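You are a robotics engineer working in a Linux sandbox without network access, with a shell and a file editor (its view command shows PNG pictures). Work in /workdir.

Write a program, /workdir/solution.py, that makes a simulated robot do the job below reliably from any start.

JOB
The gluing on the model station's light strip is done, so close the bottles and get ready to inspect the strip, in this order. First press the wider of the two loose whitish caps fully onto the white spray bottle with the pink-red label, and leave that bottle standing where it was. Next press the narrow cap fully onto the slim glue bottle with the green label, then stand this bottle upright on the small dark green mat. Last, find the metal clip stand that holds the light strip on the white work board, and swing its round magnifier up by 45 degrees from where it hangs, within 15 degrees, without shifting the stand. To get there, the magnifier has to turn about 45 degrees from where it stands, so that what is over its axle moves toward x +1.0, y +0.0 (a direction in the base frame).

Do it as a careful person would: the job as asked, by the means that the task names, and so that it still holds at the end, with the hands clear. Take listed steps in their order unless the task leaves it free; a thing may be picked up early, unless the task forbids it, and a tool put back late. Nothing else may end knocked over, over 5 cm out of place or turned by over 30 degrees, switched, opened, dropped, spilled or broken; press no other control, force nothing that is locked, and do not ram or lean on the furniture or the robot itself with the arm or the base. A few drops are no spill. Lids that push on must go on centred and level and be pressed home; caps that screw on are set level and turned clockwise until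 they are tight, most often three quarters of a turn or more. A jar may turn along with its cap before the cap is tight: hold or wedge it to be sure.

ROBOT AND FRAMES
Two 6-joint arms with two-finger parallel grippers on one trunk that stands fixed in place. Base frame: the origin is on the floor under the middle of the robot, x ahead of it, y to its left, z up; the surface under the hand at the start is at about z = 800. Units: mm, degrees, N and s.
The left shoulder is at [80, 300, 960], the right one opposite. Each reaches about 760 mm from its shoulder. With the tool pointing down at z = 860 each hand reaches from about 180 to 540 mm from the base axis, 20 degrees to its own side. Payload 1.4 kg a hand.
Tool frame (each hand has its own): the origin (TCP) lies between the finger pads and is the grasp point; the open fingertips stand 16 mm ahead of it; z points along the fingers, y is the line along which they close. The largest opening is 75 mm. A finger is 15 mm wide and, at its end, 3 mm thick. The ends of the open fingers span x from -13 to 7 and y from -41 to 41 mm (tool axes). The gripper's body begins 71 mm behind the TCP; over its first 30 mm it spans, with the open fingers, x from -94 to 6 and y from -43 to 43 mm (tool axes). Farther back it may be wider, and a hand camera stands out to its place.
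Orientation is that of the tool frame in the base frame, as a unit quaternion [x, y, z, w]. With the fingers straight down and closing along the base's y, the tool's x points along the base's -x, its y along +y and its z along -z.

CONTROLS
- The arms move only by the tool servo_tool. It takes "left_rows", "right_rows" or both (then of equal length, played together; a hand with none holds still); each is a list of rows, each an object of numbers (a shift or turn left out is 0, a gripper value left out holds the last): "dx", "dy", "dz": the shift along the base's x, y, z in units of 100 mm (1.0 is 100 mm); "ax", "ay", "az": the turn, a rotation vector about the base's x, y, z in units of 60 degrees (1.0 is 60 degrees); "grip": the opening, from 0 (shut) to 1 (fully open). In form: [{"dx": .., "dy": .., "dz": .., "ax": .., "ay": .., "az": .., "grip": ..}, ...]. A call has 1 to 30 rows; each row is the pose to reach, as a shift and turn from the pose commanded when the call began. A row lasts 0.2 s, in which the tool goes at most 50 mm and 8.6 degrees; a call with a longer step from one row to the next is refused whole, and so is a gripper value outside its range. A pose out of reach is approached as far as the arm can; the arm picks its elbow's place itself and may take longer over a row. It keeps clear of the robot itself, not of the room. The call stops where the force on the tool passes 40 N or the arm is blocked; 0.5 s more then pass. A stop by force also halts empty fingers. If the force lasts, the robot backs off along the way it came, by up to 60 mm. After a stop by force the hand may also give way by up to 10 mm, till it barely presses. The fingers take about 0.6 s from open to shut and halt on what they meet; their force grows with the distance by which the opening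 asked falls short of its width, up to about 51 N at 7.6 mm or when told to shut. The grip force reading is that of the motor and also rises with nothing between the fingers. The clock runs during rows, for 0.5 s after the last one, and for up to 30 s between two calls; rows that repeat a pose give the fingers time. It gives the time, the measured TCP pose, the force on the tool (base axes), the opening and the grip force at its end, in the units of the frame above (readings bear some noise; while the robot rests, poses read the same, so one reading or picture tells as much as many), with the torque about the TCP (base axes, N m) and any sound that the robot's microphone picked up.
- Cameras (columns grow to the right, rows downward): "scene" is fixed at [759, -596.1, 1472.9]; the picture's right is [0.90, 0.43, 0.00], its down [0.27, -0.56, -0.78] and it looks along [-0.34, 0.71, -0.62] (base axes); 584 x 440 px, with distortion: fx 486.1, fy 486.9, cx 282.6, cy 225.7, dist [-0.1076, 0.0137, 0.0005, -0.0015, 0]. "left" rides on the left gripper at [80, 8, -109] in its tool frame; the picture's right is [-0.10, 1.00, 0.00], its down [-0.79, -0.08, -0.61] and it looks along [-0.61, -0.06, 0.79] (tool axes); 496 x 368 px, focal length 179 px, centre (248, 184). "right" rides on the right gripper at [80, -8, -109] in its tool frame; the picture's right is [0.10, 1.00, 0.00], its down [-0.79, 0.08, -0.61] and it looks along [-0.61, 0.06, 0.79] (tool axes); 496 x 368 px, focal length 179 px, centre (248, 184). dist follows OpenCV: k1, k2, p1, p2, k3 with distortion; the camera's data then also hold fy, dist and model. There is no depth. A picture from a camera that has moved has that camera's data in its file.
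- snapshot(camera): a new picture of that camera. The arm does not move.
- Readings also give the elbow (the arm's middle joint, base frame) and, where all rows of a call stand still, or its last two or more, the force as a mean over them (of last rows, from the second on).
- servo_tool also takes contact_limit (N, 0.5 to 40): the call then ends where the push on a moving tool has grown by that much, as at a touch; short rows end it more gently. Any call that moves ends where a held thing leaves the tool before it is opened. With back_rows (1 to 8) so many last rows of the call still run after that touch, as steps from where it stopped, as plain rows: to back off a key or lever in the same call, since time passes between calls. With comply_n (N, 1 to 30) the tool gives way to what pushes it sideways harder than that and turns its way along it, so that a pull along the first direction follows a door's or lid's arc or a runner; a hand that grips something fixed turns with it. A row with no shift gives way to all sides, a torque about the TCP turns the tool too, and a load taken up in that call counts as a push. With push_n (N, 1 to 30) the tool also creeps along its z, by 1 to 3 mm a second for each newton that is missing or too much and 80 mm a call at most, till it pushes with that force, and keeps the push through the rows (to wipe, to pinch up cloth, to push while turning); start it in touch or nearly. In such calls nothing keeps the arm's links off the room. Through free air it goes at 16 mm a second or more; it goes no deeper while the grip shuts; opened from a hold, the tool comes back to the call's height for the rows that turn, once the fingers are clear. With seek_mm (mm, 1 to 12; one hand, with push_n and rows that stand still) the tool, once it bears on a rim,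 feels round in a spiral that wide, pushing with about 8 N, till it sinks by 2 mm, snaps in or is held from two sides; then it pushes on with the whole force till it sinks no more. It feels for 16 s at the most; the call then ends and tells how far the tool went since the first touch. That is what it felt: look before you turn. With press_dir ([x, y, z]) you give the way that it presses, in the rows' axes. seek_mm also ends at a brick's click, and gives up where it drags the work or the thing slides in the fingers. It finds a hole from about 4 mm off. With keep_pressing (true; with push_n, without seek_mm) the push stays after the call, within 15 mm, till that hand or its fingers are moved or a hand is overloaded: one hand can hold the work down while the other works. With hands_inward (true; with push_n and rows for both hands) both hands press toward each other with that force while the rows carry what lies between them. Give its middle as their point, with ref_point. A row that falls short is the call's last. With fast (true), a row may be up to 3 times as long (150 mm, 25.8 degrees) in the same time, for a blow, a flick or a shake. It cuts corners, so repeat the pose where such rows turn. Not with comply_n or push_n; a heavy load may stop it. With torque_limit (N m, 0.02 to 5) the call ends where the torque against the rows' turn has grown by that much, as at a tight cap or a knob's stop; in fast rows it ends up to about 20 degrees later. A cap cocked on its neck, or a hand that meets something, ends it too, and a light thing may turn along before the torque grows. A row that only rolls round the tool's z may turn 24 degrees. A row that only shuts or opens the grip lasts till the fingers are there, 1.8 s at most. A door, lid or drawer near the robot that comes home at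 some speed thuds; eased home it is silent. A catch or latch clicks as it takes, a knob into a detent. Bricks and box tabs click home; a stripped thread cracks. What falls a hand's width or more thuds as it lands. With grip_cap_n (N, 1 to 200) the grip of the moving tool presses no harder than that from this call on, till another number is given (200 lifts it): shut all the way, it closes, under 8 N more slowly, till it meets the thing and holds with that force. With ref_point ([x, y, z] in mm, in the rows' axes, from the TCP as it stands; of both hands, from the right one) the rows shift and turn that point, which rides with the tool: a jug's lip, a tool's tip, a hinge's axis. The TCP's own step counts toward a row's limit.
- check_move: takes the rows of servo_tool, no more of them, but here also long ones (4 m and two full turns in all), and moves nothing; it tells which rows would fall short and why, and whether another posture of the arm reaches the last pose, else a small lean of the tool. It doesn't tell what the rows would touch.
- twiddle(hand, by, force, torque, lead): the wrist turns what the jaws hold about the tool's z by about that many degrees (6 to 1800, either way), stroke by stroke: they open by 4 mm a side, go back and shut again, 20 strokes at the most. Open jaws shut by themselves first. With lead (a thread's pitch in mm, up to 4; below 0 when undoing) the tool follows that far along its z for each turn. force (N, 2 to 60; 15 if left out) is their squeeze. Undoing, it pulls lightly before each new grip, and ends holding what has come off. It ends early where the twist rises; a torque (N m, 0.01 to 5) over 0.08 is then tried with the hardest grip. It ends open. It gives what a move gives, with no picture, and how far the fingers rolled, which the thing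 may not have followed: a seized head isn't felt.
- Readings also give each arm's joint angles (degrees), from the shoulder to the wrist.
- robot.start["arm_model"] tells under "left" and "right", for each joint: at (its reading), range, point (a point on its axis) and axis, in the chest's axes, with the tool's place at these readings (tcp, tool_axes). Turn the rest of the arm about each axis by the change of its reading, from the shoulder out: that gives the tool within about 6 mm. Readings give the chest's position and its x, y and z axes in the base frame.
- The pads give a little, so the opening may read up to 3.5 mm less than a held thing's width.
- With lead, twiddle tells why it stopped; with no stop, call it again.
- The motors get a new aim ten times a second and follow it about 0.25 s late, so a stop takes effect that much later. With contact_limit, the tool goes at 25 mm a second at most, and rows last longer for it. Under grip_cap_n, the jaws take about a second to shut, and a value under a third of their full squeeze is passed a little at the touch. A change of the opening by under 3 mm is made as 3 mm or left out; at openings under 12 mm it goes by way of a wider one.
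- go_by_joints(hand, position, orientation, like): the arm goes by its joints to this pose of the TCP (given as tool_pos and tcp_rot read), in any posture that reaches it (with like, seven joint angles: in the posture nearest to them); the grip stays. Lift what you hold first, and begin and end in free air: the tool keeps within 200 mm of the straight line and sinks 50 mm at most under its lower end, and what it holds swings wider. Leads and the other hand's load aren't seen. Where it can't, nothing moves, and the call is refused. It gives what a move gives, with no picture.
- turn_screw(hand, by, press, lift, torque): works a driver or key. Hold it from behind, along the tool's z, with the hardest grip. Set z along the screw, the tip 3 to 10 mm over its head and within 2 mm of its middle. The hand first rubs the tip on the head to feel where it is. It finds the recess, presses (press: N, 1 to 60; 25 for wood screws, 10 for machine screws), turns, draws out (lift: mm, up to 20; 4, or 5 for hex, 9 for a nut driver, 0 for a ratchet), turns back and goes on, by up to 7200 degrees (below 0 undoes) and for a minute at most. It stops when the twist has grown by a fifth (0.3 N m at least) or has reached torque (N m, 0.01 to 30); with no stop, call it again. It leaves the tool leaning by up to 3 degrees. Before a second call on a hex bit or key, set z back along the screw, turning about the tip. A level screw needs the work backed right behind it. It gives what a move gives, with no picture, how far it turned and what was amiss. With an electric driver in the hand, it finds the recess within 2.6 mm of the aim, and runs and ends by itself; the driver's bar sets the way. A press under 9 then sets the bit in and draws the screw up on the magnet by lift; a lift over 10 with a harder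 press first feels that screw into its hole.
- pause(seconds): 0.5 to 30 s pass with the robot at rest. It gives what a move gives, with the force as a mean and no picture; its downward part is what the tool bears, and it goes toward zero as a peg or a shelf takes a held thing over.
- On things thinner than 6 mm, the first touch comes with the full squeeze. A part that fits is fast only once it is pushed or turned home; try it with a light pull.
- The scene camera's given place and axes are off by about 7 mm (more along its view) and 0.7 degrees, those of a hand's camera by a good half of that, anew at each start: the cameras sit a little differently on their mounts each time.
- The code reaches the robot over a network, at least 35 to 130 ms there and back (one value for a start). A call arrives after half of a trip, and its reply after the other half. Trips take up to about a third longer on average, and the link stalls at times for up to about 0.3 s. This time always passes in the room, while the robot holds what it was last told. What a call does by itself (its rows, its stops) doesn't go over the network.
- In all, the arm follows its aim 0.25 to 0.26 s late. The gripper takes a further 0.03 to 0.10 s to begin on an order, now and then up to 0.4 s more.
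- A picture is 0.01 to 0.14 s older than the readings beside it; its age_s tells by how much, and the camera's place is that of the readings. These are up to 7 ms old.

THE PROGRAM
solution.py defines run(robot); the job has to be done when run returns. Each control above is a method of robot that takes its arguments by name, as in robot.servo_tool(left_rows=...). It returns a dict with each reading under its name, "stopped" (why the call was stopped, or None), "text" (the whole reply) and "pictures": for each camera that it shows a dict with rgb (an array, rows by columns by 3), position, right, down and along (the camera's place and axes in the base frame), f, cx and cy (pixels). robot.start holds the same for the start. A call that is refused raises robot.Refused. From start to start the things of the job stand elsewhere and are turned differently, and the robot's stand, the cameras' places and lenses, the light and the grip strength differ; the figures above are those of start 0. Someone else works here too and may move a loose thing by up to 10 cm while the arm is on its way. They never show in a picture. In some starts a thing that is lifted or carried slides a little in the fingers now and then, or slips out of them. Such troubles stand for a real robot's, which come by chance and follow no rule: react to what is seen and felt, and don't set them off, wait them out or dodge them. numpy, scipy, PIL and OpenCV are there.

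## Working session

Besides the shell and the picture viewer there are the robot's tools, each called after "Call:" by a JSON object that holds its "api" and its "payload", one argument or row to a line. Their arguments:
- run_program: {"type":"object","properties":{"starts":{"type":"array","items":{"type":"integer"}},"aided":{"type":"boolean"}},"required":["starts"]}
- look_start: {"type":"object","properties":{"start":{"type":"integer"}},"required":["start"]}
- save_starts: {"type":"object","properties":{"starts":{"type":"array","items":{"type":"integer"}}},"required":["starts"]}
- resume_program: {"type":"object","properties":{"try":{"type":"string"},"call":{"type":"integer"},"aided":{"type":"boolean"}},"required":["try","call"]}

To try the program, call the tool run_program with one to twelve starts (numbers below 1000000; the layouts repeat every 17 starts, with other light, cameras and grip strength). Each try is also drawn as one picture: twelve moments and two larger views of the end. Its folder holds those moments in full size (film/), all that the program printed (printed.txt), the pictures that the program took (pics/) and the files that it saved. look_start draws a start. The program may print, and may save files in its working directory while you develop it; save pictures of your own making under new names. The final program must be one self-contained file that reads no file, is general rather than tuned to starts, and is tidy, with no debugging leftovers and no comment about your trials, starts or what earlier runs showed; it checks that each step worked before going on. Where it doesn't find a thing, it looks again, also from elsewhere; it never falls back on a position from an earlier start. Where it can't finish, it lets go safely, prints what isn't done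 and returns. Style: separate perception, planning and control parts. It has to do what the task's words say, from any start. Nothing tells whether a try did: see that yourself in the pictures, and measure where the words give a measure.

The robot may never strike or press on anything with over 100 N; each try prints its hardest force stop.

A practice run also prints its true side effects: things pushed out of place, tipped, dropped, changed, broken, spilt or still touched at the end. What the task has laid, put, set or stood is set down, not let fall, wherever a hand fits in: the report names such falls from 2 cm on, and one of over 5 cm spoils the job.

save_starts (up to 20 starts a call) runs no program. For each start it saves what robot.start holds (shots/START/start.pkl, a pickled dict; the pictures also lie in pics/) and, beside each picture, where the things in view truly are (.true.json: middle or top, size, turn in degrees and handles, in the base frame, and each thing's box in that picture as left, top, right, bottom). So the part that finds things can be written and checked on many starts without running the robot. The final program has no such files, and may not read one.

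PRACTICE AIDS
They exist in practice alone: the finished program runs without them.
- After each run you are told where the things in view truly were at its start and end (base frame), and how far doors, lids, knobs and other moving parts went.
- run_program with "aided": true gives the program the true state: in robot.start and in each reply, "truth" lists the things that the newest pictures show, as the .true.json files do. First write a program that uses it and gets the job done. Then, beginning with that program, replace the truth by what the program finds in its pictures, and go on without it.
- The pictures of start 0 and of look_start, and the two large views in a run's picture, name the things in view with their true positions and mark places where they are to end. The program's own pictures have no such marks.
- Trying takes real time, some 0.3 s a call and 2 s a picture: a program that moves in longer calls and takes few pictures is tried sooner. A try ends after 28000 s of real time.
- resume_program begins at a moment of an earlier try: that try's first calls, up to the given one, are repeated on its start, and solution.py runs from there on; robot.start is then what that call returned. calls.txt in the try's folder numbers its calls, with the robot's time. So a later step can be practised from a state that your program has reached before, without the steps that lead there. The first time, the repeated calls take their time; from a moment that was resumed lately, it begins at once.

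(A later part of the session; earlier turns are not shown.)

```bash
cd /workdir && wc -l src/*.py && cat src/50_job.py
```

```text
   74 src/00_head.py
  169 src/10_things.py
   98 src/20_view.py
  238 src/22_fit.py
   53 src/24_finger.py
   66 src/26_bench.py
  268 src/30_plan.py
  197 src/40_arm.py
  346 src/50_job.py
 1509 total


class Job:
    """The steps of the job, each with its checks."""

    ATTEMPTS = 4
    CAP_GRIP, BOTTLE_GRIP, RING_GRIP = 22.0, 12.0, 14.0
    # Places for the left hand to look round from, mirrored for the right: x, y, yaw and pitch.
    SURVEY_PLACES = [(340, 200, -20, 20), (450, 230, -45, 30), (290, 140, -30, 10), (330, 340, 10, 20)]

    def __init__(self, robot):
        self.robot = robot
        self.arms = [Arm(robot, "left"), Arm(robot, "right")]
        self.bench = Bench()
        self.surveys = 0
        self.taken_at = None  # the pose in which the last thing was gripped

    def do(self):
        steps = [("find the things", self.find_station),
                 ("cap the spray bottle", lambda: self.close(SPRAY)),
                 ("cap the glue bottle", lambda: self.close(GLUE)),
                 ("stand the glue bottle on the mat", self.stand_on_mat),
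                 ("swing the magnifier up", self.raise_magnifier)]
        for arm in self.arms:
            arm.slide(level(arm.pose[0]) + LOOKOUT_HEIGHT * UP, tool_rotation(0, 10), step=20.0)
        for index, (name, step) in enumerate(steps):
            if not self.attempt(name, step):
                print("Not done:", "; ".join(name for name, _ in steps[index:]))
                break
        else:
            print("All done.")
        self.attempt("clear the hands", self.clear_hands)

    def attempt(self, name, step):
        for count in range(self.ATTEMPTS):
            try:
                if count:
                    self.clear_hands()
                    self.survey()
                step()
                return True
            except Setback as setback:
                print(f"While trying to {name}: {setback}.")
        return False

    # ---- Moving about and looking ----

    def obstacles(self, arm, *ignored):
        other = next(other for other in self.arms if other is not arm)
        position, rotation = other.pose
        hand = [np.r_[point[:2], 2000, 75] for point in (position, position + rotation @ CAMERA_PLACE)]
        return np.vstack([self.bench.obstacles(*ignored), hand])

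    def go(self, arm, pose, *ignored):
        arm.travel(pose, self.obstacles(arm, *ignored), 28.0 if arm.held is None else 16.0)

    def rest(self, *arms):
        for arm in arms:
            pose = np.array([310.0, 400.0 * arm.side, LOOKOUT_HEIGHT + 35]), tool_rotation(20 * arm.side, 20)
            if length(arm.pose[0] - pose[0]) > 30:
                self.go(arm, pose)

    def clear_hands(self):
        for arm in self.arms:
            if arm.held is not None:
                self.put_aside(arm)
            elif arm.opening < 20:
                arm.open_to(40)
        self.rest(*self.arms)

    def scene_view(self):
        view = View(self.robot.snapshot(camera="scene")["pictures"]["scene"])
        for arm in self.arms:
            view.cover_spheres(arm.spheres())
        return view

    def survey(self):
        """Place all loose things and the mat, looking from one place after another until none is missing."""
        self.rest(*self.arms)
        views = [self.scene_view()]
        self.bench.mat = self.bench.mat or find_mat(views[0])
        for _ in self.SURVEY_PLACES:
            x, y, yaw, pitch = self.SURVEY_PLACES[self.surveys % len(self.SURVEY_PLACES)]
            self.surveys += 1
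            for arm in self.arms:
                arm.open_to(FULL_OPENING)
                self.go(arm, (np.array([x, y * arm.side, LOOKOUT_HEIGHT + 25]), tool_rotation(yaw * arm.side, pitch)))
                views.append(arm.look())
                bottle = find_any_bottle(views[-1], self.bench.shapes)
                if bottle is not None:
                    arm.learn_plumb(views[-1], bottle)
                self.bench.mat = self.bench.mat or find_mat(views[-1])
            self.rest(*self.arms)
            missing = self.bench.locate_all(views[:1] + views[1:][-4:]) | (set() if self.bench.mat else {"mat"})
            if not missing:
                return
        raise Setback("could not find the " + " and the ".join(sorted(missing)))

    def look_over(self, arm, name):
        """Bring a hand's camera over a thing, and measure it and all around it."""
        for _ in range(3):
            expected = self.bench.bodies[name].foot
            self.go(arm, plan_lookout(arm, expected, 50.0 if arm.held is None else 10.0))
            view, pose = arm.look(), arm.pose
            found = [self.bench.bodies[name] for name in self.bench.refresh(view)]
            bottles = [body for body in found if body.shape.height > 50]
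            if bottles:
                arm.learn_plumb(view, min(bottles, key=lambda bottle: np.trace(bottle.tilt_covariance)))
            for body in found:
                self.bench.put(Body(body.shape, body.relative_to(*pose).placed(*arm.pose).foot, UP))
            if name not in [body.name for body in found]:
                raise Setback(f"the {name} is not where it was seen")
            if length(level(self.bench.bodies[name].foot - expected)) < 35:
                return self.bench.bodies[name]
        raise Setback(f"the {name} does not stay in one place")

    def measure(self, arm, name, view=None, plumb=False, by_base=False):
        """Measure a standing thing from close by."""
        view, known = view or arm.look(), self.bench.bodies[name]
        self.bench.cover_others(view, name)
        if by_base:
            body = fit_base(view, known)
        else:
            body = fit_body(view, known, search=12.0, tilt_sd=2.0 if known.shape.height > 50 else 0.5)
        if body.quality < (0.25 if by_base else 0.4) or body.seen < 0.2 or length(body.foot - known.foot) > 22:
            raise Setback(f"the {name} is not where it was")
        if plumb:
            body = arm.learn_plumb(view, body)
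        self.bench.put(Body(body.shape, body.foot, UP))
        return body

    # ---- Picking up and setting down ----

    def pick(self, arm, name, rotation, heights, width, force):
        """Come down on a thing by these heights of the tool over its foot, grip it and lift it."""
        body = self.bench.bodies[name]
        tall = body.shape.height > 50
        arm.open_to(opening_for(body.shape))
        self.go(arm, grip_pose(body.foot, heights[0], rotation))
        for height in heights[1:]:
            arm.slide(*grip_pose(self.measure(arm, name, by_base=tall).foot, height, rotation))
        for tolerance in (1.5, 1.5, 2.0, 2.0, 3.0, 3.0):
            body = self.measure(arm, name, by_base=tall)
            position = grip_pose(body.foot, heights[-1], rotation)[0]
            if length((position - arm.pose[0]) * [1, 1, 0.7]) < tolerance:
                break
            arm.slide(position, rotation, step=1.0)
        else:
            raise Setback(f"the jaws do not get round the {name}")
        arm.shut(force)
        if abs(arm.opening - width) > 3.5:
            arm.open_to(opening_for(body.shape))
            raise Setback(f"the jaws did not close on the {name}")
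        seen = Body(body.shape, body.foot, UP).relative_to(*arm.pose)
        arm.held = Body(body.shape, seen.foot * [1, 0, 1], unit(seen.axis * [1, 0, 1]))
        self.bench.take(name)
        self.taken_at = arm.pose
        arm.slide(arm.pose[0] + 20 * UP)
        arm.look()

    def set_down(self, arm, surface):
        """Lower the held thing until the surface bears it, let it go and rise."""
        position, rotation = arm.pose
        stalls = 0
        while stalls < 2:
            height = arm.pose[0][2]
            position = position - 3 * UP
            arm.slide(position, rotation, step=1.5)
            at_rest = height - arm.pose[0][2] < 1.2 and arm.load.foot[2] < surface + 14
            stalls = stalls + 1 if at_rest or arm.pose[0][2] - position[2] > 12 else 0
        arm.slide(arm.pose[0] - 1.5 * UP)
        body = arm.load
        arm.open_to(opening_for(body.shape))
        self.bench.put(Body(body.shape, body.foot, UP))
        arm.slide(arm.pose[0] + 30 * UP, step=8.0)

    def put_aside(self, arm):
        """Put the held thing back where it was taken."""
        if arm.opening < 3:
            self.bench.put(Body(arm.held.shape, level(arm.pose[0]) + BENCH_HEIGHT * UP, UP))
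            arm.open_to(40)
            return
        self.go(arm, shifted(self.taken_at, 20 * UP))
        self.set_down(arm, arm.held.placed(*self.taken_at).foot[2])

    # ---- The steps ----

    def find_station(self):
        if not self.surveys:
            self.survey()
        mat = self.bench.mat
        for along in (160, -160, 400, -400):
            point = mat.middle + along * mat.along
            arm = min(self.arms, key=lambda arm: length(point - arm.base))
            self.rest(*[other for other in self.arms if other is not arm])
            views = []
            for distance, yaw in ((100.0, arm.bearing(point)), (130.0, RING_YAW)):
                self.go(arm, plan_ring_view(arm, point, distance, yaw))
                views.append(arm.look())
            magnifier, score = find_magnifier(views, point)
            if score > 0.5:
                self.bench.magnifier = magnifier
                return
        raise Setback("could not find the magnifier")

    def close(self, closure):
        """Press a cap onto its bottle."""
        arm, pitch = plan_capping(self.arms, closure, self.bench)
        self.rest(*[other for other in self.arms if other is not arm])
        self.look_over(arm, closure.bottle.name)
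        cap = self.look_over(arm, closure.cap.name)
        rotation = plan_cap_pick(arm, cap, closure, pitch, self.obstacles(arm, cap.name))[1]
        if rotation is None:
            raise Setback(f"the {arm.name} hand cannot get at the {cap.name}")
        heights = [closure.grip_height + rise for rise in (28, 12, 0)]
        self.pick(arm, cap.name, rotation, heights, closure.grip_width, self.CAP_GRIP)
        bottle = self.look_over(arm, closure.bottle.name)
        rotation = plan_cap_press(arm, bottle, closure, pitch, self.obstacles(arm, bottle.name))[1]
        if rotation is None:
            raise Setback(f"the {arm.name} hand cannot get at the {bottle.name}")
        self.go(arm, arm.pose_for_load(bottle.point(closure.bottle.height + 18), rotation))
        for ahead in (0.0, 3.0, -3.0, 5.5, -5.5):
            try:
                if self.lower_cap(arm, closure, rotation, ahead) and self.press(arm, closure):
                    break
            except Setback:
                self.lift_cap(arm, closure)
                raise
            self.lift_cap(arm, closure)
        else:
            raise Setback(f"the {cap.name} does not go down on its bottle")
        arm.open_to(opening_for(cap.shape))
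        arm.slide(arm.pose[0] + 30 * UP, step=8.0)
        view = arm.look()
        bottle = self.measure(arm, bottle.name, view)
        gap, score = measure_cap_gap(view, bottle, closure)
        self.bench.put(Body(closure.bottle.topped_by(closure.cap, closure.seat), bottle.foot, UP))

    def lower_cap(self, arm, closure, rotation, ahead):
        """Centre the held cap over its bottle, or that far ahead, and lower it. Tells whether its way was free."""
        top, offset = closure.bottle.height, ahead * unit(level(rotation[:, 2]))
        for tolerance in (0.0, 1.2, 1.2, 1.5, 1.5, 2.0, 2.5):
            bottle = self.measure(arm, closure.bottle.name, plumb=True)
            miss = bottle.point(top) + offset - arm.load.foot
            if length(level(miss)) < tolerance and miss[2] > -9:
                break
            arm.slide(*arm.pose_for_load(bottle.foot + offset + (top + (5 if tolerance else 9)) * UP, rotation), step=2.0)
        else:
            raise Setback(f"the {closure.cap.name} does not come to rest over its bottle")
        for height in np.linspace(top - 1, closure.seat + 7, 1 + round((top - closure.seat - 8) / 4)):
            position, rotation = arm.pose_for_load(bottle.foot + offset + height * UP, rotation)
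            arm.slide(position, rotation, step=2.0)
            if arm.pose[0][2] - position[2] > 5.5 or length(arm.pose[0] - position) > 7.5:
                return False
        return True

    def lift_cap(self, arm, closure):
        """Take the held cap straight up, clear of its bottle."""
        if arm.held is not None:
            bottle = self.bench.bodies[closure.bottle.name]
            arm.slide(*arm.pose_for_load(bottle.point(closure.bottle.height + 12), arm.pose[1]))

    def press(self, arm, closure):
        """Press ever harder until the cap snaps home, then ease off. Tells whether the cap went down to its seat."""
        start, rotation = arm.pose
        seat = self.bench.bodies[closure.bottle.name].point(closure.seat)
        lead = np.clip(arm.aim - arm.joints, -arm.FRICTION_LAG, arm.FRICTION_LAG)
        arm.sounds.clear()
        for force in np.arange(2.0, PRESS_LIMIT + 1, 2.0):
            snapped = arm.sounds[-1:] == ["snap"]
            arm.push((level(start) + arm.pose[0][2] * UP, rotation), lead, force)
            down = arm.load.foot[2] - seat[2] < (8.0 if force < 6 else 4.5)
            if snapped or not down or length(level(arm.pose[0] - start)) > 9:
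                break
        for force in np.arange(force - 4, 0, -4):
            arm.push((level(start) + arm.pose[0][2] * UP, rotation), 0.0, force)
        arm.push(arm.pose, 0.0, 0.0)
        return down or "snap" in arm.sounds

    def stand_on_mat(self):
        name = GLUE.bottle.name
        arm, pitch = plan_carry(self.arms, self.bench.bodies[name], self.bench)
        self.rest(*[other for other in self.arms if other is not arm])
        self.go(arm, plan_lookout(arm, self.bench.mat.middle))
        self.bench.mat = find_mat(arm.look()) or self.bench.mat
        bottle = self.look_over(arm, name)
        rotation = plan_bottle_grip(arm, bottle, pitch, self.obstacles(arm, name))[1]
        _, foot, final_rotation = plan_mat_spot(arm, bottle.shape, pitch, self.bench)
        if rotation is None or foot is None:
            raise Setback(f"the {arm.name} hand cannot carry the {name}")
        heights = [CARRY_GRIP_HEIGHT + rise for rise in (30, 0)]
        self.pick(arm, name, rotation, heights, 2 * bottle.shape.radius - 1, self.BOTTLE_GRIP)
        self.go(arm, arm.pose_for_load(foot + 22 * UP, final_rotation))
        arm.look()
        self.set_down(arm, foot[2])
        self.look_over(arm, name)

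    def raise_magnifier(self):
        arm = min(self.arms, key=lambda arm: length(self.bench.magnifier.middle - arm.base))
        self.rest(*[other for other in self.arms if other is not arm])
        arm.open_to(FULL_OPENING)
        vantage = plan_ring_view(arm, self.bench.magnifier.middle, 110.0, RING_YAW + 8)
        self.go(arm, vantage)
        ring, score = fit_ring(arm.look(), self.bench.magnifier, 20.0)
        self.bench.magnifier = ring
        for _ in range(3):
            self.swing(arm, ring, SWING + 1)
            self.go(arm, vantage)
            angle, score = measure_swing(arm.look(), ring.hinge)
            self.bench.magnifier = ring = Magnifier(ring.hinge, angle)
            if abs(angle - SWING) < 9:
                return
        raise Setback("the magnifier does not stay at its angle")

    def swing(self, arm, ring, goal):
        """Take the magnifier by its rim and turn it about its hinge, in as many strokes as the arm's reach needs."""
        obstacles = self.obstacles(arm)
        rotation = plan_ring_grip(arm, ring, goal, obstacles)
        self.go(arm, ring_grip_pose(ring, rotation, 65.0))
        for back in (35, 18, 0):
            ring, score = fit_ring(arm.look(), ring, 15.0)
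            if score < 0.6:
                raise Setback("lost sight of the magnifier")
            arm.slide(*ring_grip_pose(ring, rotation, back))
        try:
            for _ in range(4):
                arm.shut(self.RING_GRIP)
                if abs(arm.opening - 2 * RING_RADIUS) > 4:
                    raise Setback("the jaws did not close on the magnifier")
                gripped = (ring.middle - arm.pose[0]) @ arm.pose[1]
                for angle, pose in plan_stroke(arm, arm.pose, ring, goal):
                    arm.follow([pose], loaded=True)
                    ring.angle = angle
                ring.hinge = ring.hinge + arm.pose[0] + arm.pose[1] @ gripped - ring.middle
                arm.open_to(FULL_OPENING)
                if abs(goal - ring.angle) < 3:
                    break
                arm.slide(*ring_grip_pose(ring, plan_ring_grip(arm, ring, goal, obstacles)), step=6.0)
        finally:
            self.bench.magnifier = ring
            arm.open_to(FULL_OPENING)
            arm.slide(*ring_grip_pose(ring, turn(10 * -arm.pose[1][:, 1]) @ arm.pose[1], 65.0), step=8.0)


def run(robot):
    Job(robot).do()
```

```bash
cd /workdir && cat src/40_arm.py && cat src/10_things.py
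```

```text
# ======================================================================================================================
# Control
# ======================================================================================================================

class Arm:
    """One arm with its gripper and camera. Its poses are the readings, corrected by what its camera has shown."""

    FRICTION_LAG = np.array([0.2, 0.55, 0.45, 0.38, 0.25, 0.2])  # how far each joint stays behind its aim
    STIFFNESS = np.radians([80.0, 80.0, 80.0, 10.0, 10.0, 10.0]) * 1000  # N mm for each degree

    def __init__(self, robot, name):
        start = robot.start
        self.robot, self.name = robot, name
        self.kinematics = Kinematics(start["arm_model"][name], start["chest position"], start["chest axes"])
        self.base = self.kinematics.points[0]
        self.side = np.sign(self.base[1])
        self.offsets, self.offset_covariance = np.zeros(6), np.eye(3) * 3.0 ** 2
        self.held = None  # the body between the jaws, in tool axes
        self.sounds = []
        self.read(start)
        self.aim, self.aim_known = self.joints, True
        view = View(start["pictures"][name])
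        tcp, rotation = self.pose
        self.camera_position, self.camera_rotation = (view.position - tcp) @ rotation, rotation.T @ view.rotation
        self.camera_checked = False
        self.check_camera(view)

    def read(self, reply):
        rough = np.array(reply[f"{self.name}_joint angles"], float)[Kinematics.MOVING]
        rotation = Rotation.from_quat(reply[f"{self.name}_tcp_rot"]).as_matrix()
        exact = self.kinematics.inverse(np.array(reply[f"{self.name}_tool_pos"], float), rotation, rough, -5.0)
        self.joints = exact if exact is not None and np.abs(exact - rough).max() < 2 else rough
        self.opening = float(reply[f"{self.name}_gripper_width"])
        self.sounds += re.findall("snap|pop|thud", str(reply.get("heard", "")))

    @property
    def pose(self):
        return self.kinematics.forward(self.joints + self.offsets)

    @property
    def load(self):
        """The held body in the base frame."""
        return self.held.placed(*self.pose)

    def pose_for_load(self, foot, rotation):
        """The pose, turned about like this, in which the held body stands upright on that foot."""
        rotation = turn_onto(rotation @ self.held.axis, UP) @ rotation
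        return foot - rotation @ self.held.foot, rotation

    def bearing(self, point):
        return yaw_of(point - self.base)

    def spheres(self):
        """Spheres that hold the whole arm."""
        points = self.kinematics.chain(self.joints + self.offsets)[2]
        links = np.vstack([np.linspace(a, b, 9) for a, b in zip(points[:4], points[1:5])])
        hand = placed_spheres(hand_spheres(self.opening, self.held), [self.pose])
        return np.vstack([np.c_[links, np.full(len(links), 50.0)], hand + [0, 0, 0, 8]])

    def solve(self, position, rotation, seed=None, margin=3.0):
        """The joint readings at which the tool truly has this pose, or None."""
        seed = np.r_[-self.bearing(position), self.kinematics.zero[1:]] if seed is None else seed
        return self.kinematics.inverse(position, rotation, seed, margin, self.offsets)

    def trace(self, poses, margin=1.5):
        """The joint readings along a row of poses, or None if one is out of reach."""
        path = [self.joints]
        for pose in poses:
            path.append(self.solve(*pose, path[-1], margin))
            if path[-1] is None:
                return None
        return path[1:]

    def bend_for(self, joints, point, force):
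        """How far ahead of these joints to aim so that the tool exerts this force at this point."""
        _, _, points, axes = self.kinematics.chain(joints + self.offsets)
        return np.cross(axes, point - points) @ force / self.STIFFNESS

    def can_push(self, pose, force):
        joints = self.solve(*pose)
        if joints is None:
            return False
        aim = joints + self.bend_for(joints, pose[0], -force * UP)
        return bool(np.all((aim > self.kinematics.limits[:, 0] + 1) & (aim < self.kinematics.limits[:, 1] - 1)))

    def mount(self, view):
        tcp, rotation = self.pose
        view.position, view.rotation = tcp + rotation @ self.camera_position, rotation @ self.camera_rotation

    def check_camera(self, view):
        """Find the camera's true place on the hand from its view of the open fingers."""
        error, quality = camera_mount_error(view, *self.pose, self.opening)
        if quality > 0.6:
            self.camera_position, self.camera_checked = self.camera_position + error, True
            self.mount(view)

    def look(self):
        """A new view from this hand's camera; if it holds something, also a check of where that sits in the jaws."""
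        reply = self.robot.snapshot(camera=self.name)
        self.sounds += re.findall("snap|pop|thud", str(reply.get("heard", "")))
        view = View(reply["pictures"][self.name])
        self.mount(view)
        if not self.camera_checked and self.opening > 60 and self.held is None:
            self.check_camera(view)
        cover_gripper(view, *self.pose, self.opening)
        if self.held is not None:
            self.check_load(view)
            view.cover_body(self.load)
        return view

    def check_load(self, view):
        """Note how far the held body has slid down in the jaws."""
        load = self.load
        found = fit_body(view, load, tilt_sd=1.0, shift_sd=(0.05, 0.05, 3.0))
        if found.quality > 0.6:
            self.held.foot = self.held.foot + (found.foot - load.foot) @ load.axis * self.held.axis

    def learn_plumb(self, view, bottle):
        """Correct the wrist's offsets, and the view, so that a standing bottle is upright. Returns that bottle."""
        seen = bottle.relative_to(*self.pose)
        axes = self.kinematics.chain(self.joints + self.offsets)[3][3:, :2].T
        spread = self.offset_covariance + np.eye(3) * 0.2 ** 2
        noise = 2 * bottle.tilt_covariance + np.eye(2) * 0.3 ** 2
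        gain = spread @ axes.T @ np.linalg.inv(axes @ spread @ axes.T + noise)
        self.offsets[3:] += gain @ np.degrees(np.cross(bottle.axis, UP))[:2]
        self.offset_covariance = spread - gain @ axes @ spread
        self.mount(view)
        return seen.placed(*self.pose)

    def play(self, aims, opening=None, **options):
        """Run through joint aims, a row each unless they lie too far apart."""
        dense = [self.aim]
        for aim in aims:
            (p0, r0), (p1, r1) = self.kinematics.forward(dense[-1]), self.kinematics.forward(aim)
            count = 1 + int(max(length(p1 - p0) / 45, length(turn_of(r1 @ r0.T)) / 7.5))
            dense += list(np.linspace(dense[-1], aim, count + 1)[1:])
        for first in range(1, len(dense), 30):
            origin, axes = self.kinematics.forward(self.aim)
            rows = []
            for aim in dense[first:first + 30]:
                position, rotation = self.kinematics.forward(aim)
                values = np.r_[(position - origin) / 100, turn_of(rotation @ axes.T) / 60]
                rows.append(dict(zip(("dx", "dy", "dz", "ax", "ay", "az"), values.tolist())))
                if opening is not None:
                    rows[-1]["grip"] = float(np.clip(opening / FULL_OPENING, 0, 1))
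            try:
                reply = self.robot.servo_tool(**{f"{self.name}_rows": rows}, **options)
            except self.robot.Refused as refusal:
                raise Setback(f"a move was refused: {refusal}") from refusal
            self.read(reply)
            self.aim = aim
            if reply["stopped"]:
                self.aim, self.aim_known = self.joints, False
                raise Setback(f"the {self.name} arm was stopped: {reply['stopped']}")

    def follow(self, poses, loaded=False):
        """Take the tool through these poses, aiming each joint ahead by its friction lag, or by all it lags now."""
        path = self.trace(poses, margin=0.5)
        if path is None:
            raise Setback(f"a pose is out of the {self.name} arm's reach")
        aims, lead = [], np.clip(self.aim - self.joints, -self.FRICTION_LAG, self.FRICTION_LAG)
        sag = np.clip(self.aim - self.joints - lead, -1.5, 1.5) if loaded else 0.0
        for before, joints in zip([self.joints] + path, path):
            lead = np.clip(lead + 6 * (joints - before), -self.FRICTION_LAG, self.FRICTION_LAG)
            aims.append(joints + lead + sag)
        self.play(aims)
        return lead

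    def travel(self, goal, obstacles, step=28.0):
        """Go through free air to a pose, easing into it."""
        poses = plan_route(self, goal, obstacles, step)
        lead = self.follow(poses[:-1] + straight(([self.pose] + poses)[-2], goal, step / 3))
        if not self.aim_known:
            self.aim, self.aim_known = self.joints + lead, True

    def slide(self, position, rotation=None, step=4.0):
        """Go slowly and straight to a pose close by."""
        start = self.pose
        self.follow(straight(start, (position, start[1] if rotation is None else rotation), step))

    def push(self, pose, lead, force):
        """Aim so that the held body is pressed down with this force while the tool has this pose."""
        joints = self.solve(*pose, self.joints, 0.5)
        if joints is None:
            raise Setback(f"the {self.name} arm cannot press there")
        aim = joints + lead + self.bend_for(joints, self.held.placed(*pose).foot, -force * UP)
        count = 1 + int(length(self.kinematics.forward(aim)[0] - self.kinematics.forward(self.aim)[0]) / 8)
        self.play(list(np.linspace(self.aim, aim, count + 1)[1:]) + [aim] * 3)

    def open_to(self, opening):
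        self.held = None
        self.play([self.aim] * 2, opening)

    def shut(self, force):
        self.play([self.aim] * 2, 0.0, grip_cap_n=force)


# ======================================================================================================================
# The things of the job
# ======================================================================================================================

class Shape:
    """A body of revolution, given by its (radius, height) profile from the foot up."""

    def __init__(self, name, profile, scale=1.0):
        self.name = name
        self.profile = np.array(profile, float) * scale
        self.radius, self.height = self.profile.max(0)

    def topped_by(self, cap, seat):
        """This shape with a cap whose rim sits at that height."""
        return Shape(self.name, np.vstack([self.profile[self.profile[:, 1] < seat], cap.profile + [0, seat]]))

    def contains(self, offsets, axis):
        """Which of these offsets from the foot lie inside the body."""
        height = offsets @ axis
        radius = np.sqrt(np.maximum((offsets ** 2).sum(-1) - height ** 2, 0))
        return radius < np.interp(height, self.profile[:, 1], self.profile[:, 0], left=-1, right=-1)

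    def outline(self, foot, axis, eye, step):
        """Points on the silhouette as seen from eye, about step apart, and their outward normals."""
        to_eye = eye - foot
        rise = to_eye @ axis
        distance = max(length(to_eye - rise * axis), 1e-3)
        front = (to_eye - rise * axis) / distance
        corners = np.vstack([[0, 0], self.profile, [0, self.height]])
        sides = np.diff(corners, axis=0)
        normals = unit(sides[:, ::-1] * [1, -1])
        found = []  # rows of: radius, height, angle from the front, radial and axial part of the normal
        for start, side, normal in zip(corners, sides, normals):
            if normal[0] > 0.05:
                count = max(1, round(length(side) / step))
                r, z = (start + (np.arange(count)[:, None] + 0.5) / count * side).T
                cosine = (r + normal[1] / normal[0] * (z - rise)) / distance
                rows = np.c_[r, z, np.arccos(np.clip(cosine, -1, 1)), np.tile(normal, (count, 1))]
                found.append(rows[np.abs(cosine) < 1])
        for (r, z), below, above in zip(self.profile, normals, normals[1:]):
            if below[0] * above[1] > below[1] * above[0]:
                count = max(3, int(np.pi * r / step))
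                around = (np.arange(count) + 0.5) / count * np.pi
                sight = np.c_[r - distance * np.cos(around), np.full(count, z - rise)]
                a, b = sight @ below, sight @ above
                normal = unit(np.abs(b)[:, None] * below + np.abs(a)[:, None] * above)
                found.append(np.c_[np.full(count, r), np.full(count, z), around, normal][a * b < 0])
        rows = np.vstack(found)
        rows = np.vstack([rows, rows * [1, 1, -1, 1, 1]])
        outward = np.cos(rows[:, 2:3]) * front + np.sin(rows[:, 2:3]) * np.cross(axis, front)
        points = rows[:, :1] * outward + rows[:, 1:2] * axis
        normals = rows[:, 3:4] * outward + rows[:, 4:5] * axis
        along = np.linspace(-0.6, 0.6, 81)[:, None] * self.height
        probes = (points + 0.3 * normals)[:, None] + unit(points - to_eye)[:, None] * along
        free = ~self.contains(probes, axis).any(1)
        return foot + points[free], normals[free]


@dataclass
class Body:
    """A shape at a place; if it was fitted to a picture, also how well, and how much of it was in view."""

    shape: Shape
    foot: np.ndarray
    axis: np.ndarray
    quality: float = 0.0
    seen: float = 0.0
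    tilt_covariance: np.ndarray = None

    @property
    def name(self):
        return self.shape.name

    @property
    def middle(self):
        return self.point(self.shape.height / 2)

    @property
    def tilt(self):
        return angle_between(self.axis, UP)

    def point(self, height):
        return self.foot + height * self.axis

    def placed(self, position, rotation):
        """The same body, given in a frame's own axes, in the axes that hold that frame."""
        return Body(self.shape, position + rotation @ self.foot, rotation @ self.axis)

    def relative_to(self, position, rotation):
        return Body(self.shape, (self.foot - position) @ rotation, self.axis @ rotation)


@dataclass
class Closure:
    """A bottle and its push-on cap."""

    bottle: Shape
    cap: Shape
    seat: float  # height of the cap's rim on the closed bottle
    grip_height: float  # of the tool's point over the cap's rim
    grip_width: float  # the opening of jaws that hold the cap


SPRAY = Closure(
    Shape("spray bottle", [(17.5, 0), (18.1, 1.2), (18.1, 70.5), (17.3, 75.7), (15.2, 78.8), (14.3, 79), (14.1, 95.6),
                           (13.2, 97.4), (8.6, 97.9), (8.5, 103.8), (2.1, 104), (2.1, 109), (6.25, 109.5),
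                           (6.25, 119.8), (5, 121)], 1.012),
    Shape("wide cap", [(11.1, 0), (11.1, 2.5), (10.8, 3.5), (10, 25), (9.4, 27), (8, 28)], 0.972),
    seat=98.0, grip_height=25.0, grip_width=19.5)
GLUE = Closure(
    Shape("glue bottle", [(11, 0), (13.1, 2.2), (13.1, 56.5), (12.3, 61.9), (10, 66), (8.45, 68.1), (8.4, 74.8),
                          (7.3, 76.8), (4.2, 77.6), (3.6, 81), (1, 95)]),
    Shape("narrow cap", [(6.1, 0), (6.1, 1.6), (4.3, 8.5), (3.55, 14), (3.55, 20.3), (4.9, 20.8), (4.9, 22.5)], 0.98),
    seat=77.0, grip_height=24.0, grip_width=9.5)

BENCH_HEIGHT = 800.0
BENCH_MIDDLE, BENCH_REACH = np.array([450.0, 0.0, BENCH_HEIGHT]), (220.0, 420.0)  # the part that the hands can work on
MAT_SIZE, MAT_THICKNESS = (230.0, 114.0), 4.0
WORK_BOARD = ((0.0, 35.0), (150.0, 200.0))  # beyond the mat's far edge: from what distance on things stand how high

RING_RADIUS, RING_THICKNESS, LENS_RADIUS = 30.0, 8.0, 28.4
RING_HEIGHT = BENCH_HEIGHT + 56.0
RING_ARM = np.array([-69.0, 3.0, -25.0])  # from the hinge to the middle of the hanging ring
RING_NORMAL = unit(np.array([-0.63, 0.53, 0.57]))
HINGE_AXIS = unit(np.array([0.04, 1.0, 0.0]))  # what is over the axle moves toward +x
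RING_YAW = yaw_of(-RING_NORMAL)
SWING = 45.0
BEAR_DOWN = 2.0
PIVOT_SHIFT = np.array([0.0, 0.0, 6.0])

PRESS_LIMIT = 30.0
CARRY_GRIP_HEIGHT = 48.0


@dataclass
class Mat:
    middle: np.ndarray
    along: np.ndarray
    across: np.ndarray  # away from the robot

    def margin(self, point):
        """How far a point lies inside the mat's edges."""
        offset = point - self.middle
        return min(MAT_SIZE[0] / 2 - abs(offset @ self.along), MAT_SIZE[1] / 2 - abs(offset @ self.across))


@dataclass
class Magnifier:
    hinge: np.ndarray
    angle: float = 0.0  # swung up from where it hung

    @property
    def swung(self):
        return turn(HINGE_AXIS * self.angle)

    @property
    def middle(self):
        return self.hinge + self.swung @ RING_ARM

    @property
    def normal(self):
        return self.swung @ RING_NORMAL

    def angle_at(self, point):
        """The angle at which the ring's middle comes nearest to a point."""
        offset = point - self.hinge
        return float(np.degrees(np.arctan2(np.cross(RING_ARM, offset) @ HINGE_AXIS, RING_ARM @ offset)))
```

```bash
cd /workdir && cat src/30_plan.py && cat src/26_bench.py
```

```text
# ======================================================================================================================
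# Planning
# ======================================================================================================================

class Setback(Exception):
    """Something did not go as expected, so the step has to be begun anew."""


class Kinematics:
    """Forward and inverse kinematics of one arm in the base frame."""

    MOVING = [0, 1, 3, 4, 5, 6]

    def __init__(self, model, chest_position, chest_axes):
        to_base = np.array(chest_axes, float).T
        self.zero = np.array(model["at"], float)[self.MOVING]
        self.limits = np.array(model["range"], float)[self.MOVING]
        self.points = np.array(model["point"], float)[self.MOVING] @ to_base.T + chest_position
        self.axes = unit(np.array(model["axis"], float)[self.MOVING] @ to_base.T)
        self.tcp = to_base @ np.array(model["tcp"], float) + chest_position
        self.tool = Rotation.from_matrix(to_base @ np.array(model["tool_axes"], float).T).as_matrix()

    def chain(self, joints):
        """Tool position and axes, and each joint's point and axis."""
        steps = turn(self.axes * (joints - self.zero)[:, None])
        rotation, shift, points, axes = np.eye(3), np.zeros(3), [], []
        for step, point, axis in zip(steps, self.points, self.axes):
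            points.append(rotation @ point + shift)
            axes.append(rotation @ axis)
            rotation = rotation @ step
            shift = points[-1] - rotation @ point
        return rotation @ self.tcp + shift, rotation @ self.tool, np.array(points), np.array(axes)

    def forward(self, joints):
        return self.chain(joints)[:2]

    def inverse(self, position, rotation, seed, margin, offsets=0.0):
        """Joint angles for a pose, this far inside their ranges; None if it is out of reach."""
        low, high = self.limits[:, 0] + margin, self.limits[:, 1] - margin
        low[2] += 3 * margin
        joints = np.array(seed, float)
        for _ in range(40):
            at, axes_now, points, axes = self.chain(joints + offsets)
            error = np.r_[position - at, 200 * np.radians(turn_of(rotation @ axes_now.T))]
            if length(error) < 0.02:
                return joints
            jacobian = np.vstack([np.cross(axes, at - points).T, 200 * axes.T])
            step = np.degrees(np.linalg.solve(jacobian.T @ jacobian + 25 * np.eye(6), jacobian.T @ error))
            moved = np.clip(joints + step * min(1.0, 20 / np.abs(step).max()), low, high)
            if np.abs(moved - joints).max() < 1e-3:
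                break
            joints = moved
        return None


FULL_OPENING = 75.0
CAMERA_PLACE = np.array([80.0, 0.0, -109.0])
LOOKOUT_HEIGHT = BENCH_HEIGHT + 165.0  # the fingers pass well over the bottles
GRIP_LEAD = 4.0  # a cap's axis lies this far ahead of the tool's point, in the middle of the pads


def hand_spheres(opening, held=None):
    """Spheres that hold a hand, its camera and its load: rows of x, y, z and radius in tool axes."""
    rows = [(80, 0, -112, 24), (50, 0, -125, 14), (20, 0, -135, 14),
            (-44, 0, -115, 40), (-44, 0, -160, 42), (-90, 0, -166, 40)]
    rows += [(x, y, -82, 17) for x in (-79, -44, -9) for y in (-42, -14, 14, 42)]
    for z in (13, 6, -2, -10, -20, -30, -42, -54):
        back = np.interp(-z, -FINGER_BACK[1:, 2], FINGER_BACK[1:, 0])
        radius = max(2.5, np.interp(-z, -FINGER_FRONT[:, 2], FINGER_FRONT[:, 1]) / 2)
        rows += [(x, side * (opening / 2 + radius), z, radius)
                 for side in (-1, 1) for x in np.linspace(back + radius, 7 - radius, 3)]
    if held is not None:
        radius = held.shape.radius
        rows += [(*held.point(height), radius) for height in np.linspace(radius / 2, held.shape.height - radius / 2, 6)]
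    return np.array(rows, float)


def placed_spheres(spheres, poses):
    return np.vstack([np.c_[position + spheres[:, :3] @ rotation.T, spheres[:, 3]] for position, rotation in poses])


def clearance(spheres, obstacles):
    """The least gap between spheres and upright cylinders."""
    if not len(obstacles):
        return np.inf
    beside = np.linalg.norm(spheres[:, None, :2] - obstacles[:, :2], axis=-1) - obstacles[:, 3]
    above = spheres[:, None, 2] - obstacles[:, 2]
    return float((np.hypot(np.maximum(beside, 0), np.maximum(above, 0)) - spheres[:, 3:]).min())


def sight_clearance(pose, body, obstacles):
    """How far other things keep from the hand camera's line of sight through a body."""
    eye = pose[0] + pose[1] @ CAMERA_PLACE
    points = body.middle + np.arange(-100.0, 101.0, 10.0)[:, None] * unit(body.middle - eye)
    points = points[points[:, 2] > BENCH_HEIGHT]
    return clearance(np.c_[points, np.full(len(points), body.shape.radius)], obstacles[obstacles[:, 3] < 20])


def straight(start, goal, step):
    """Poses along the straight way from one pose to another, at most step mm and a quarter as many degrees apart."""
    swing = turn_of(goal[1] @ start[1].T)
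    count = max(1, int(np.ceil(max(length(goal[0] - start[0]), 4 * length(swing)) / step)))
    shares = np.arange(1, count + 1) / count
    return [(start[0] + share * (goal[0] - start[0]), turn(share * swing) @ start[1]) for share in shares]


def shifted(pose, shift):
    return pose[0] + shift, pose[1]


def plan_route(arm, goal, obstacles, step, wanted=25.0):
    """Poses that take a hand clear of everything to a goal: directly, else by way of a height or a side step."""
    start, spheres = arm.pose, hand_spheres(arm.opening, arm.held)
    at_ends = min(clearance(placed_spheres(spheres, [pose]), obstacles) for pose in (start, goal))
    aside = np.cross(UP, unit(level(goal[0] - start[0])))
    ways = [[goal]]
    for bend in (-180, -120, -60, 60, 120, 180):
        halfway = (start[0] + goal[0]) / 2 + bend * aside, turn(turn_of(goal[1] @ start[1].T) / 2) @ start[1]
        ways.append([halfway, goal])
    for height, back in lattice(BENCH_HEIGHT + np.array([80, 110, 140, 170, 200, 230]), [0, 40, 80, 130]):
        rises = [max(height - pose[0][2], 0) for pose in (start, goal)]
        ways.append([shifted(pose, rise * UP - min(back, 2 * rise) * heading(arm.bearing(pose[0])))
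                     for pose, rise in zip((start, goal), rises)] + [goal])
    routes = []
    for way in ways:
        poses = [pose for leg in zip([start] + way, way) for pose in straight(*leg, step)]
        gaps = np.array([clearance(placed_spheres(spheres, [pose]), obstacles) for pose in poses])
        from_ends = np.array([min(length(pose[0] - start[0]), length(pose[0] - goal[0])) for pose in poses])
        shortfall = np.maximum(np.minimum(wanted, at_ends + from_ends / 4) - gaps, 0).max()
        if gaps.min() > min(at_ends - 2, 3):
            climb = max(pose[0][2] for pose in poses) - max(start[0][2], goal[0][2])
            routes.append((len(poses) * step + 40 * shortfall + (1 if arm.held is None else 4) * max(climb, 0), poses))
    for _, poses in sorted(routes, key=lambda route: route[0]):
        if arm.trace(poses) is not None:
            return poses
    raise Setback(f"the {arm.name} hand has no clear way")


def plan_lookout(arm, point, distance=50.0):
    """A pose over the bottles' height, this far short of a point, from which a hand's camera sees it well."""
    yaw = arm.bearing(point)
    for back, pitch in lattice(distance + np.array([0, 40, 80, 120, 160]), [30, 35, 40]):
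        pose = level(point) - back * heading(yaw) + LOOKOUT_HEIGHT * UP, tool_rotation(yaw, pitch)
        if arm.solve(*pose, margin=5.0) is not None:
            return pose
    raise Setback(f"the {arm.name} hand cannot get a view")


def opening_for(shape):
    return 2 * shape.radius + (22 if shape.radius > 10 else 16)


def grip_pose(foot, height, rotation):
    """The pose that has an upright thing in the middle of the pads, at this height over its foot."""
    return foot + height * UP - GRIP_LEAD * unit(level(rotation[:, 2])), rotation


def plan_stance(arm, body, height, pitch, opening, obstacles, rise, push=0.0):
    """The best way to turn a hand at this pitch for work on a body, coming down by rise: its cost and its rotation."""
    spheres, stances = hand_spheres(opening), []
    for swerve in range(-84, 85, 12):
        pose = grip_pose(body.foot, height, tool_rotation(arm.bearing(body.foot) + swerve, pitch))
        gap = clearance(placed_spheres(spheres, [shifted(pose, up * UP) for up in (0, rise / 2, rise)]), obstacles)
        cost = 0.2 * abs(swerve) + 1.5 * max(20 - gap, 0) + 0.7 * max(8 - sight_clearance(pose, body, obstacles), 0)
        if gap > 3:
            stances.append((cost, pose))
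    for cost, pose in sorted(stances, key=lambda stance: stance[0]):
        if arm.can_push(pose, push) and arm.solve(*shifted(pose, rise * UP)) is not None:
            return cost + 0.02 * max(length(level(pose[0] - arm.base)) - 450, 0), pose[1]
    return np.inf, None


def plan_cap_pick(arm, cap, closure, pitch, obstacles):
    return plan_stance(arm, cap, closure.grip_height, pitch, opening_for(cap.shape), obstacles, rise=28.0)


def plan_cap_press(arm, bottle, closure, pitch, obstacles):
    rise = closure.bottle.height - closure.seat + 15
    return plan_stance(arm, bottle, closure.seat + closure.grip_height, pitch, opening_for(closure.cap), obstacles,
                       rise=rise, push=PRESS_LIMIT)


def plan_capping(arms, closure, bench):
    """The arm and the pitch that suit both the cap and its bottle best."""
    cap, bottle = bench.bodies[closure.cap.name], bench.bodies[closure.bottle.name]
    options = [(abs(pitch - 30) * 1.5
                + plan_cap_pick(arm, cap, closure, pitch, bench.obstacles(cap.name))[0]
                + plan_cap_press(arm, bottle, closure, pitch, bench.obstacles(cap.name, bottle.name))[0], arm, pitch)
               for arm in arms for pitch in (25, 30, 35, 40, 45)]
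    cost, arm, pitch = min(options, key=lambda option: option[0])
    if cost == np.inf:
        raise Setback(f"no hand can bring the {cap.name} to its bottle")
    return arm, pitch


def plan_bottle_grip(arm, bottle, pitch, obstacles):
    return plan_stance(arm, bottle, CARRY_GRIP_HEIGHT, pitch, opening_for(bottle.shape), obstacles, rise=30.0)


def plan_mat_spot(arm, shape, pitch, bench):
    """The best spot on the mat for a bottle: its cost, the foot's place and the hand's rotation."""
    mat, obstacles, best = bench.mat, bench.obstacles(shape.name), (np.inf, None, None)
    for along, across in sorted(lattice(span(60, 20), [-24, -12, 0]), key=length):
        foot = mat.middle + along * mat.along + across * mat.across
        off_middle = 0.25 * abs(along) + 0.5 * abs(across)
        if off_middle < best[0]:
            cost, rotation = plan_bottle_grip(arm, Body(shape, foot, UP), pitch, obstacles)
            best = min(best, (cost + off_middle, foot, rotation), key=lambda spot: spot[0])
    return best


def plan_carry(arms, bottle, bench):
    """The arm and the pitch that suit both a bottle and the mat best."""
    options = []
    for arm in arms:
        for pitch in (40, 45, 50, 55, 60):
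            cost = 0.5 * abs(pitch - 45) + plan_bottle_grip(arm, bottle, pitch, bench.obstacles(bottle.name))[0]
            if cost < min([option[0] for option in options], default=np.inf):
                options.append((cost + plan_mat_spot(arm, bottle.shape, pitch, bench)[0], arm, pitch))
    cost, arm, pitch = min(options, key=lambda option: option[0], default=(np.inf, None, None))
    if cost == np.inf:
        raise Setback(f"no hand can bring the {bottle.name} to the mat")
    return arm, pitch


def plan_ring_view(arm, point, distance, yaw):
    """A pose whose camera, just over the bottles' height, sees the magnifier at a slant, so that its rim is bold."""
    for back in distance + np.array([0, 30, 60, 90]):
        pose = level(point) - back * heading(yaw) + (LOOKOUT_HEIGHT + 15) * UP, tool_rotation(yaw, 55)
        if arm.solve(*pose, margin=5.0) is not None:
            return pose
    raise Setback(f"the {arm.name} hand cannot get a view")


def ring_grip_pose(ring, rotation, back=0.0):
    """The pose with the jaws across the magnifier, or this far short of it."""
    return ring.middle + rotation @ [3.0, 0.0, 2.0 - back], rotation


def plan_stroke(arm, pose, ring, goal):
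    """Angles and poses that turn the gripped magnifier toward the goal, as far as the arm reaches."""
    stroke, pivot = [], ring.hinge + PIVOT_SHIFT
    for angle in np.linspace(ring.angle, goal, 2 + int(abs(goal - ring.angle) / 4))[1:]:
        swung = turn(HINGE_AXIS * (angle - ring.angle))
        bear_down = BEAR_DOWN * min(abs(angle - ring.angle) / 12, 1) * UP
        turned = pivot + swung @ (pose[0] - pivot) - bear_down, swung @ pose[1]
        if arm.solve(*turned, margin=7.0) is None:
            break
        stroke.append((angle, turned))
    return stroke


def plan_ring_grip(arm, ring, goal, obstacles):
    """How to turn the hand for a grip on the magnifier: just flat enough to reach the goal, if there is room."""
    bench_height = ring.hinge[2] + RING_ARM[2] - RING_HEIGHT + BENCH_HEIGHT
    obstacles = np.vstack([obstacles[obstacles[:, 3] < 20], [0, 0, bench_height, 5000]])
    best, best_left = None, np.inf
    for pitch in range(56, 120, 2):
        pose = ring_grip_pose(ring, ring.swung @ tool_rotation(RING_YAW, pitch))
        if clearance(placed_spheres(hand_spheres(FULL_OPENING), [pose]), obstacles) > 14 and arm.solve(*pose) is not None:
            left = min((abs(goal - angle) for angle, _ in plan_stroke(arm, pose, ring, goal)), default=np.inf)
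            if left < best_left:
                best, best_left = pose[1], left
    if best is None:
        raise Setback("the magnifier is out of reach")
    return best


class Bench:
    """What has been seen on the bench so far."""

    def __init__(self):
        self.shapes = [SPRAY.bottle, GLUE.bottle, SPRAY.cap, GLUE.cap]  # all that stands loose, the larger first
        self.bodies = {}
        self.mat = None
        self.magnifier = None

    def put(self, body):
        self.shapes = sorted([shape for shape in self.shapes if shape.name != body.name] + [body.shape],
                             key=lambda shape: -shape.height)
        self.bodies[body.name] = body

    def take(self, name):
        self.shapes = [shape for shape in self.shapes if shape.name != name]
        self.bodies.pop(name, None)

    def locate_all(self, views):
        """Place everything by what these pictures agree on. Returns the names of the things not found."""
        views, missing = [view.copy() for view in views], set()
        for shape in self.shapes:
            body, matches = locate(views, shape)
            if body is None:
                missing.add(shape.name)
                continue
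            self.bodies[shape.name] = body
            for view, match in zip(views, matches):
                view.cover_body(match or body, 2.0)
        return missing

    def refresh(self, view):
        """Measure anew all that stands in plain view. Returns the names of the things found."""
        view, found = view.copy(), set()
        for shape in self.shapes:
            known = self.bodies.get(shape.name)
            if known is None:
                continue
            if view.share_seen(known) > 0.5 and view.depth(known.middle) < 420:
                body = refind(view, known, 25.0) or refind(view, known, 125.0)
                if body is not None:
                    self.bodies[shape.name] = body
                    found.add(shape.name)
            view.cover_body(self.bodies[shape.name], 1.5)
        return found

    def cover_others(self, view, name):
        for body in self.bodies.values():
            if body.name != name:
                view.cover_body(body, 1.5)

    def obstacles(self, *ignored):
        """Upright cylinders that hold what is in the way: rows of x, y, top and radius."""
        rows = [np.r_[body.point(height), radius] for body in self.bodies.values() if body.name not in ignored
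                for radius, height in body.shape.profile]
        if self.mat is not None:
            for setback, top in WORK_BOARD:
                middle = self.mat.middle + self.mat.across * (MAT_SIZE[1] / 2 + setback + 5000)
                rows.append(np.r_[middle[:2], BENCH_HEIGHT + top, 5000])
        if self.magnifier is not None:
            rows.append(np.r_[self.magnifier.hinge + 20 * UP, 35])
            if "magnifier" not in ignored:
                rows.append(np.r_[self.magnifier.middle + RING_RADIUS * UP, RING_RADIUS + 2])
        return np.array(rows).reshape(-1, 4)
```

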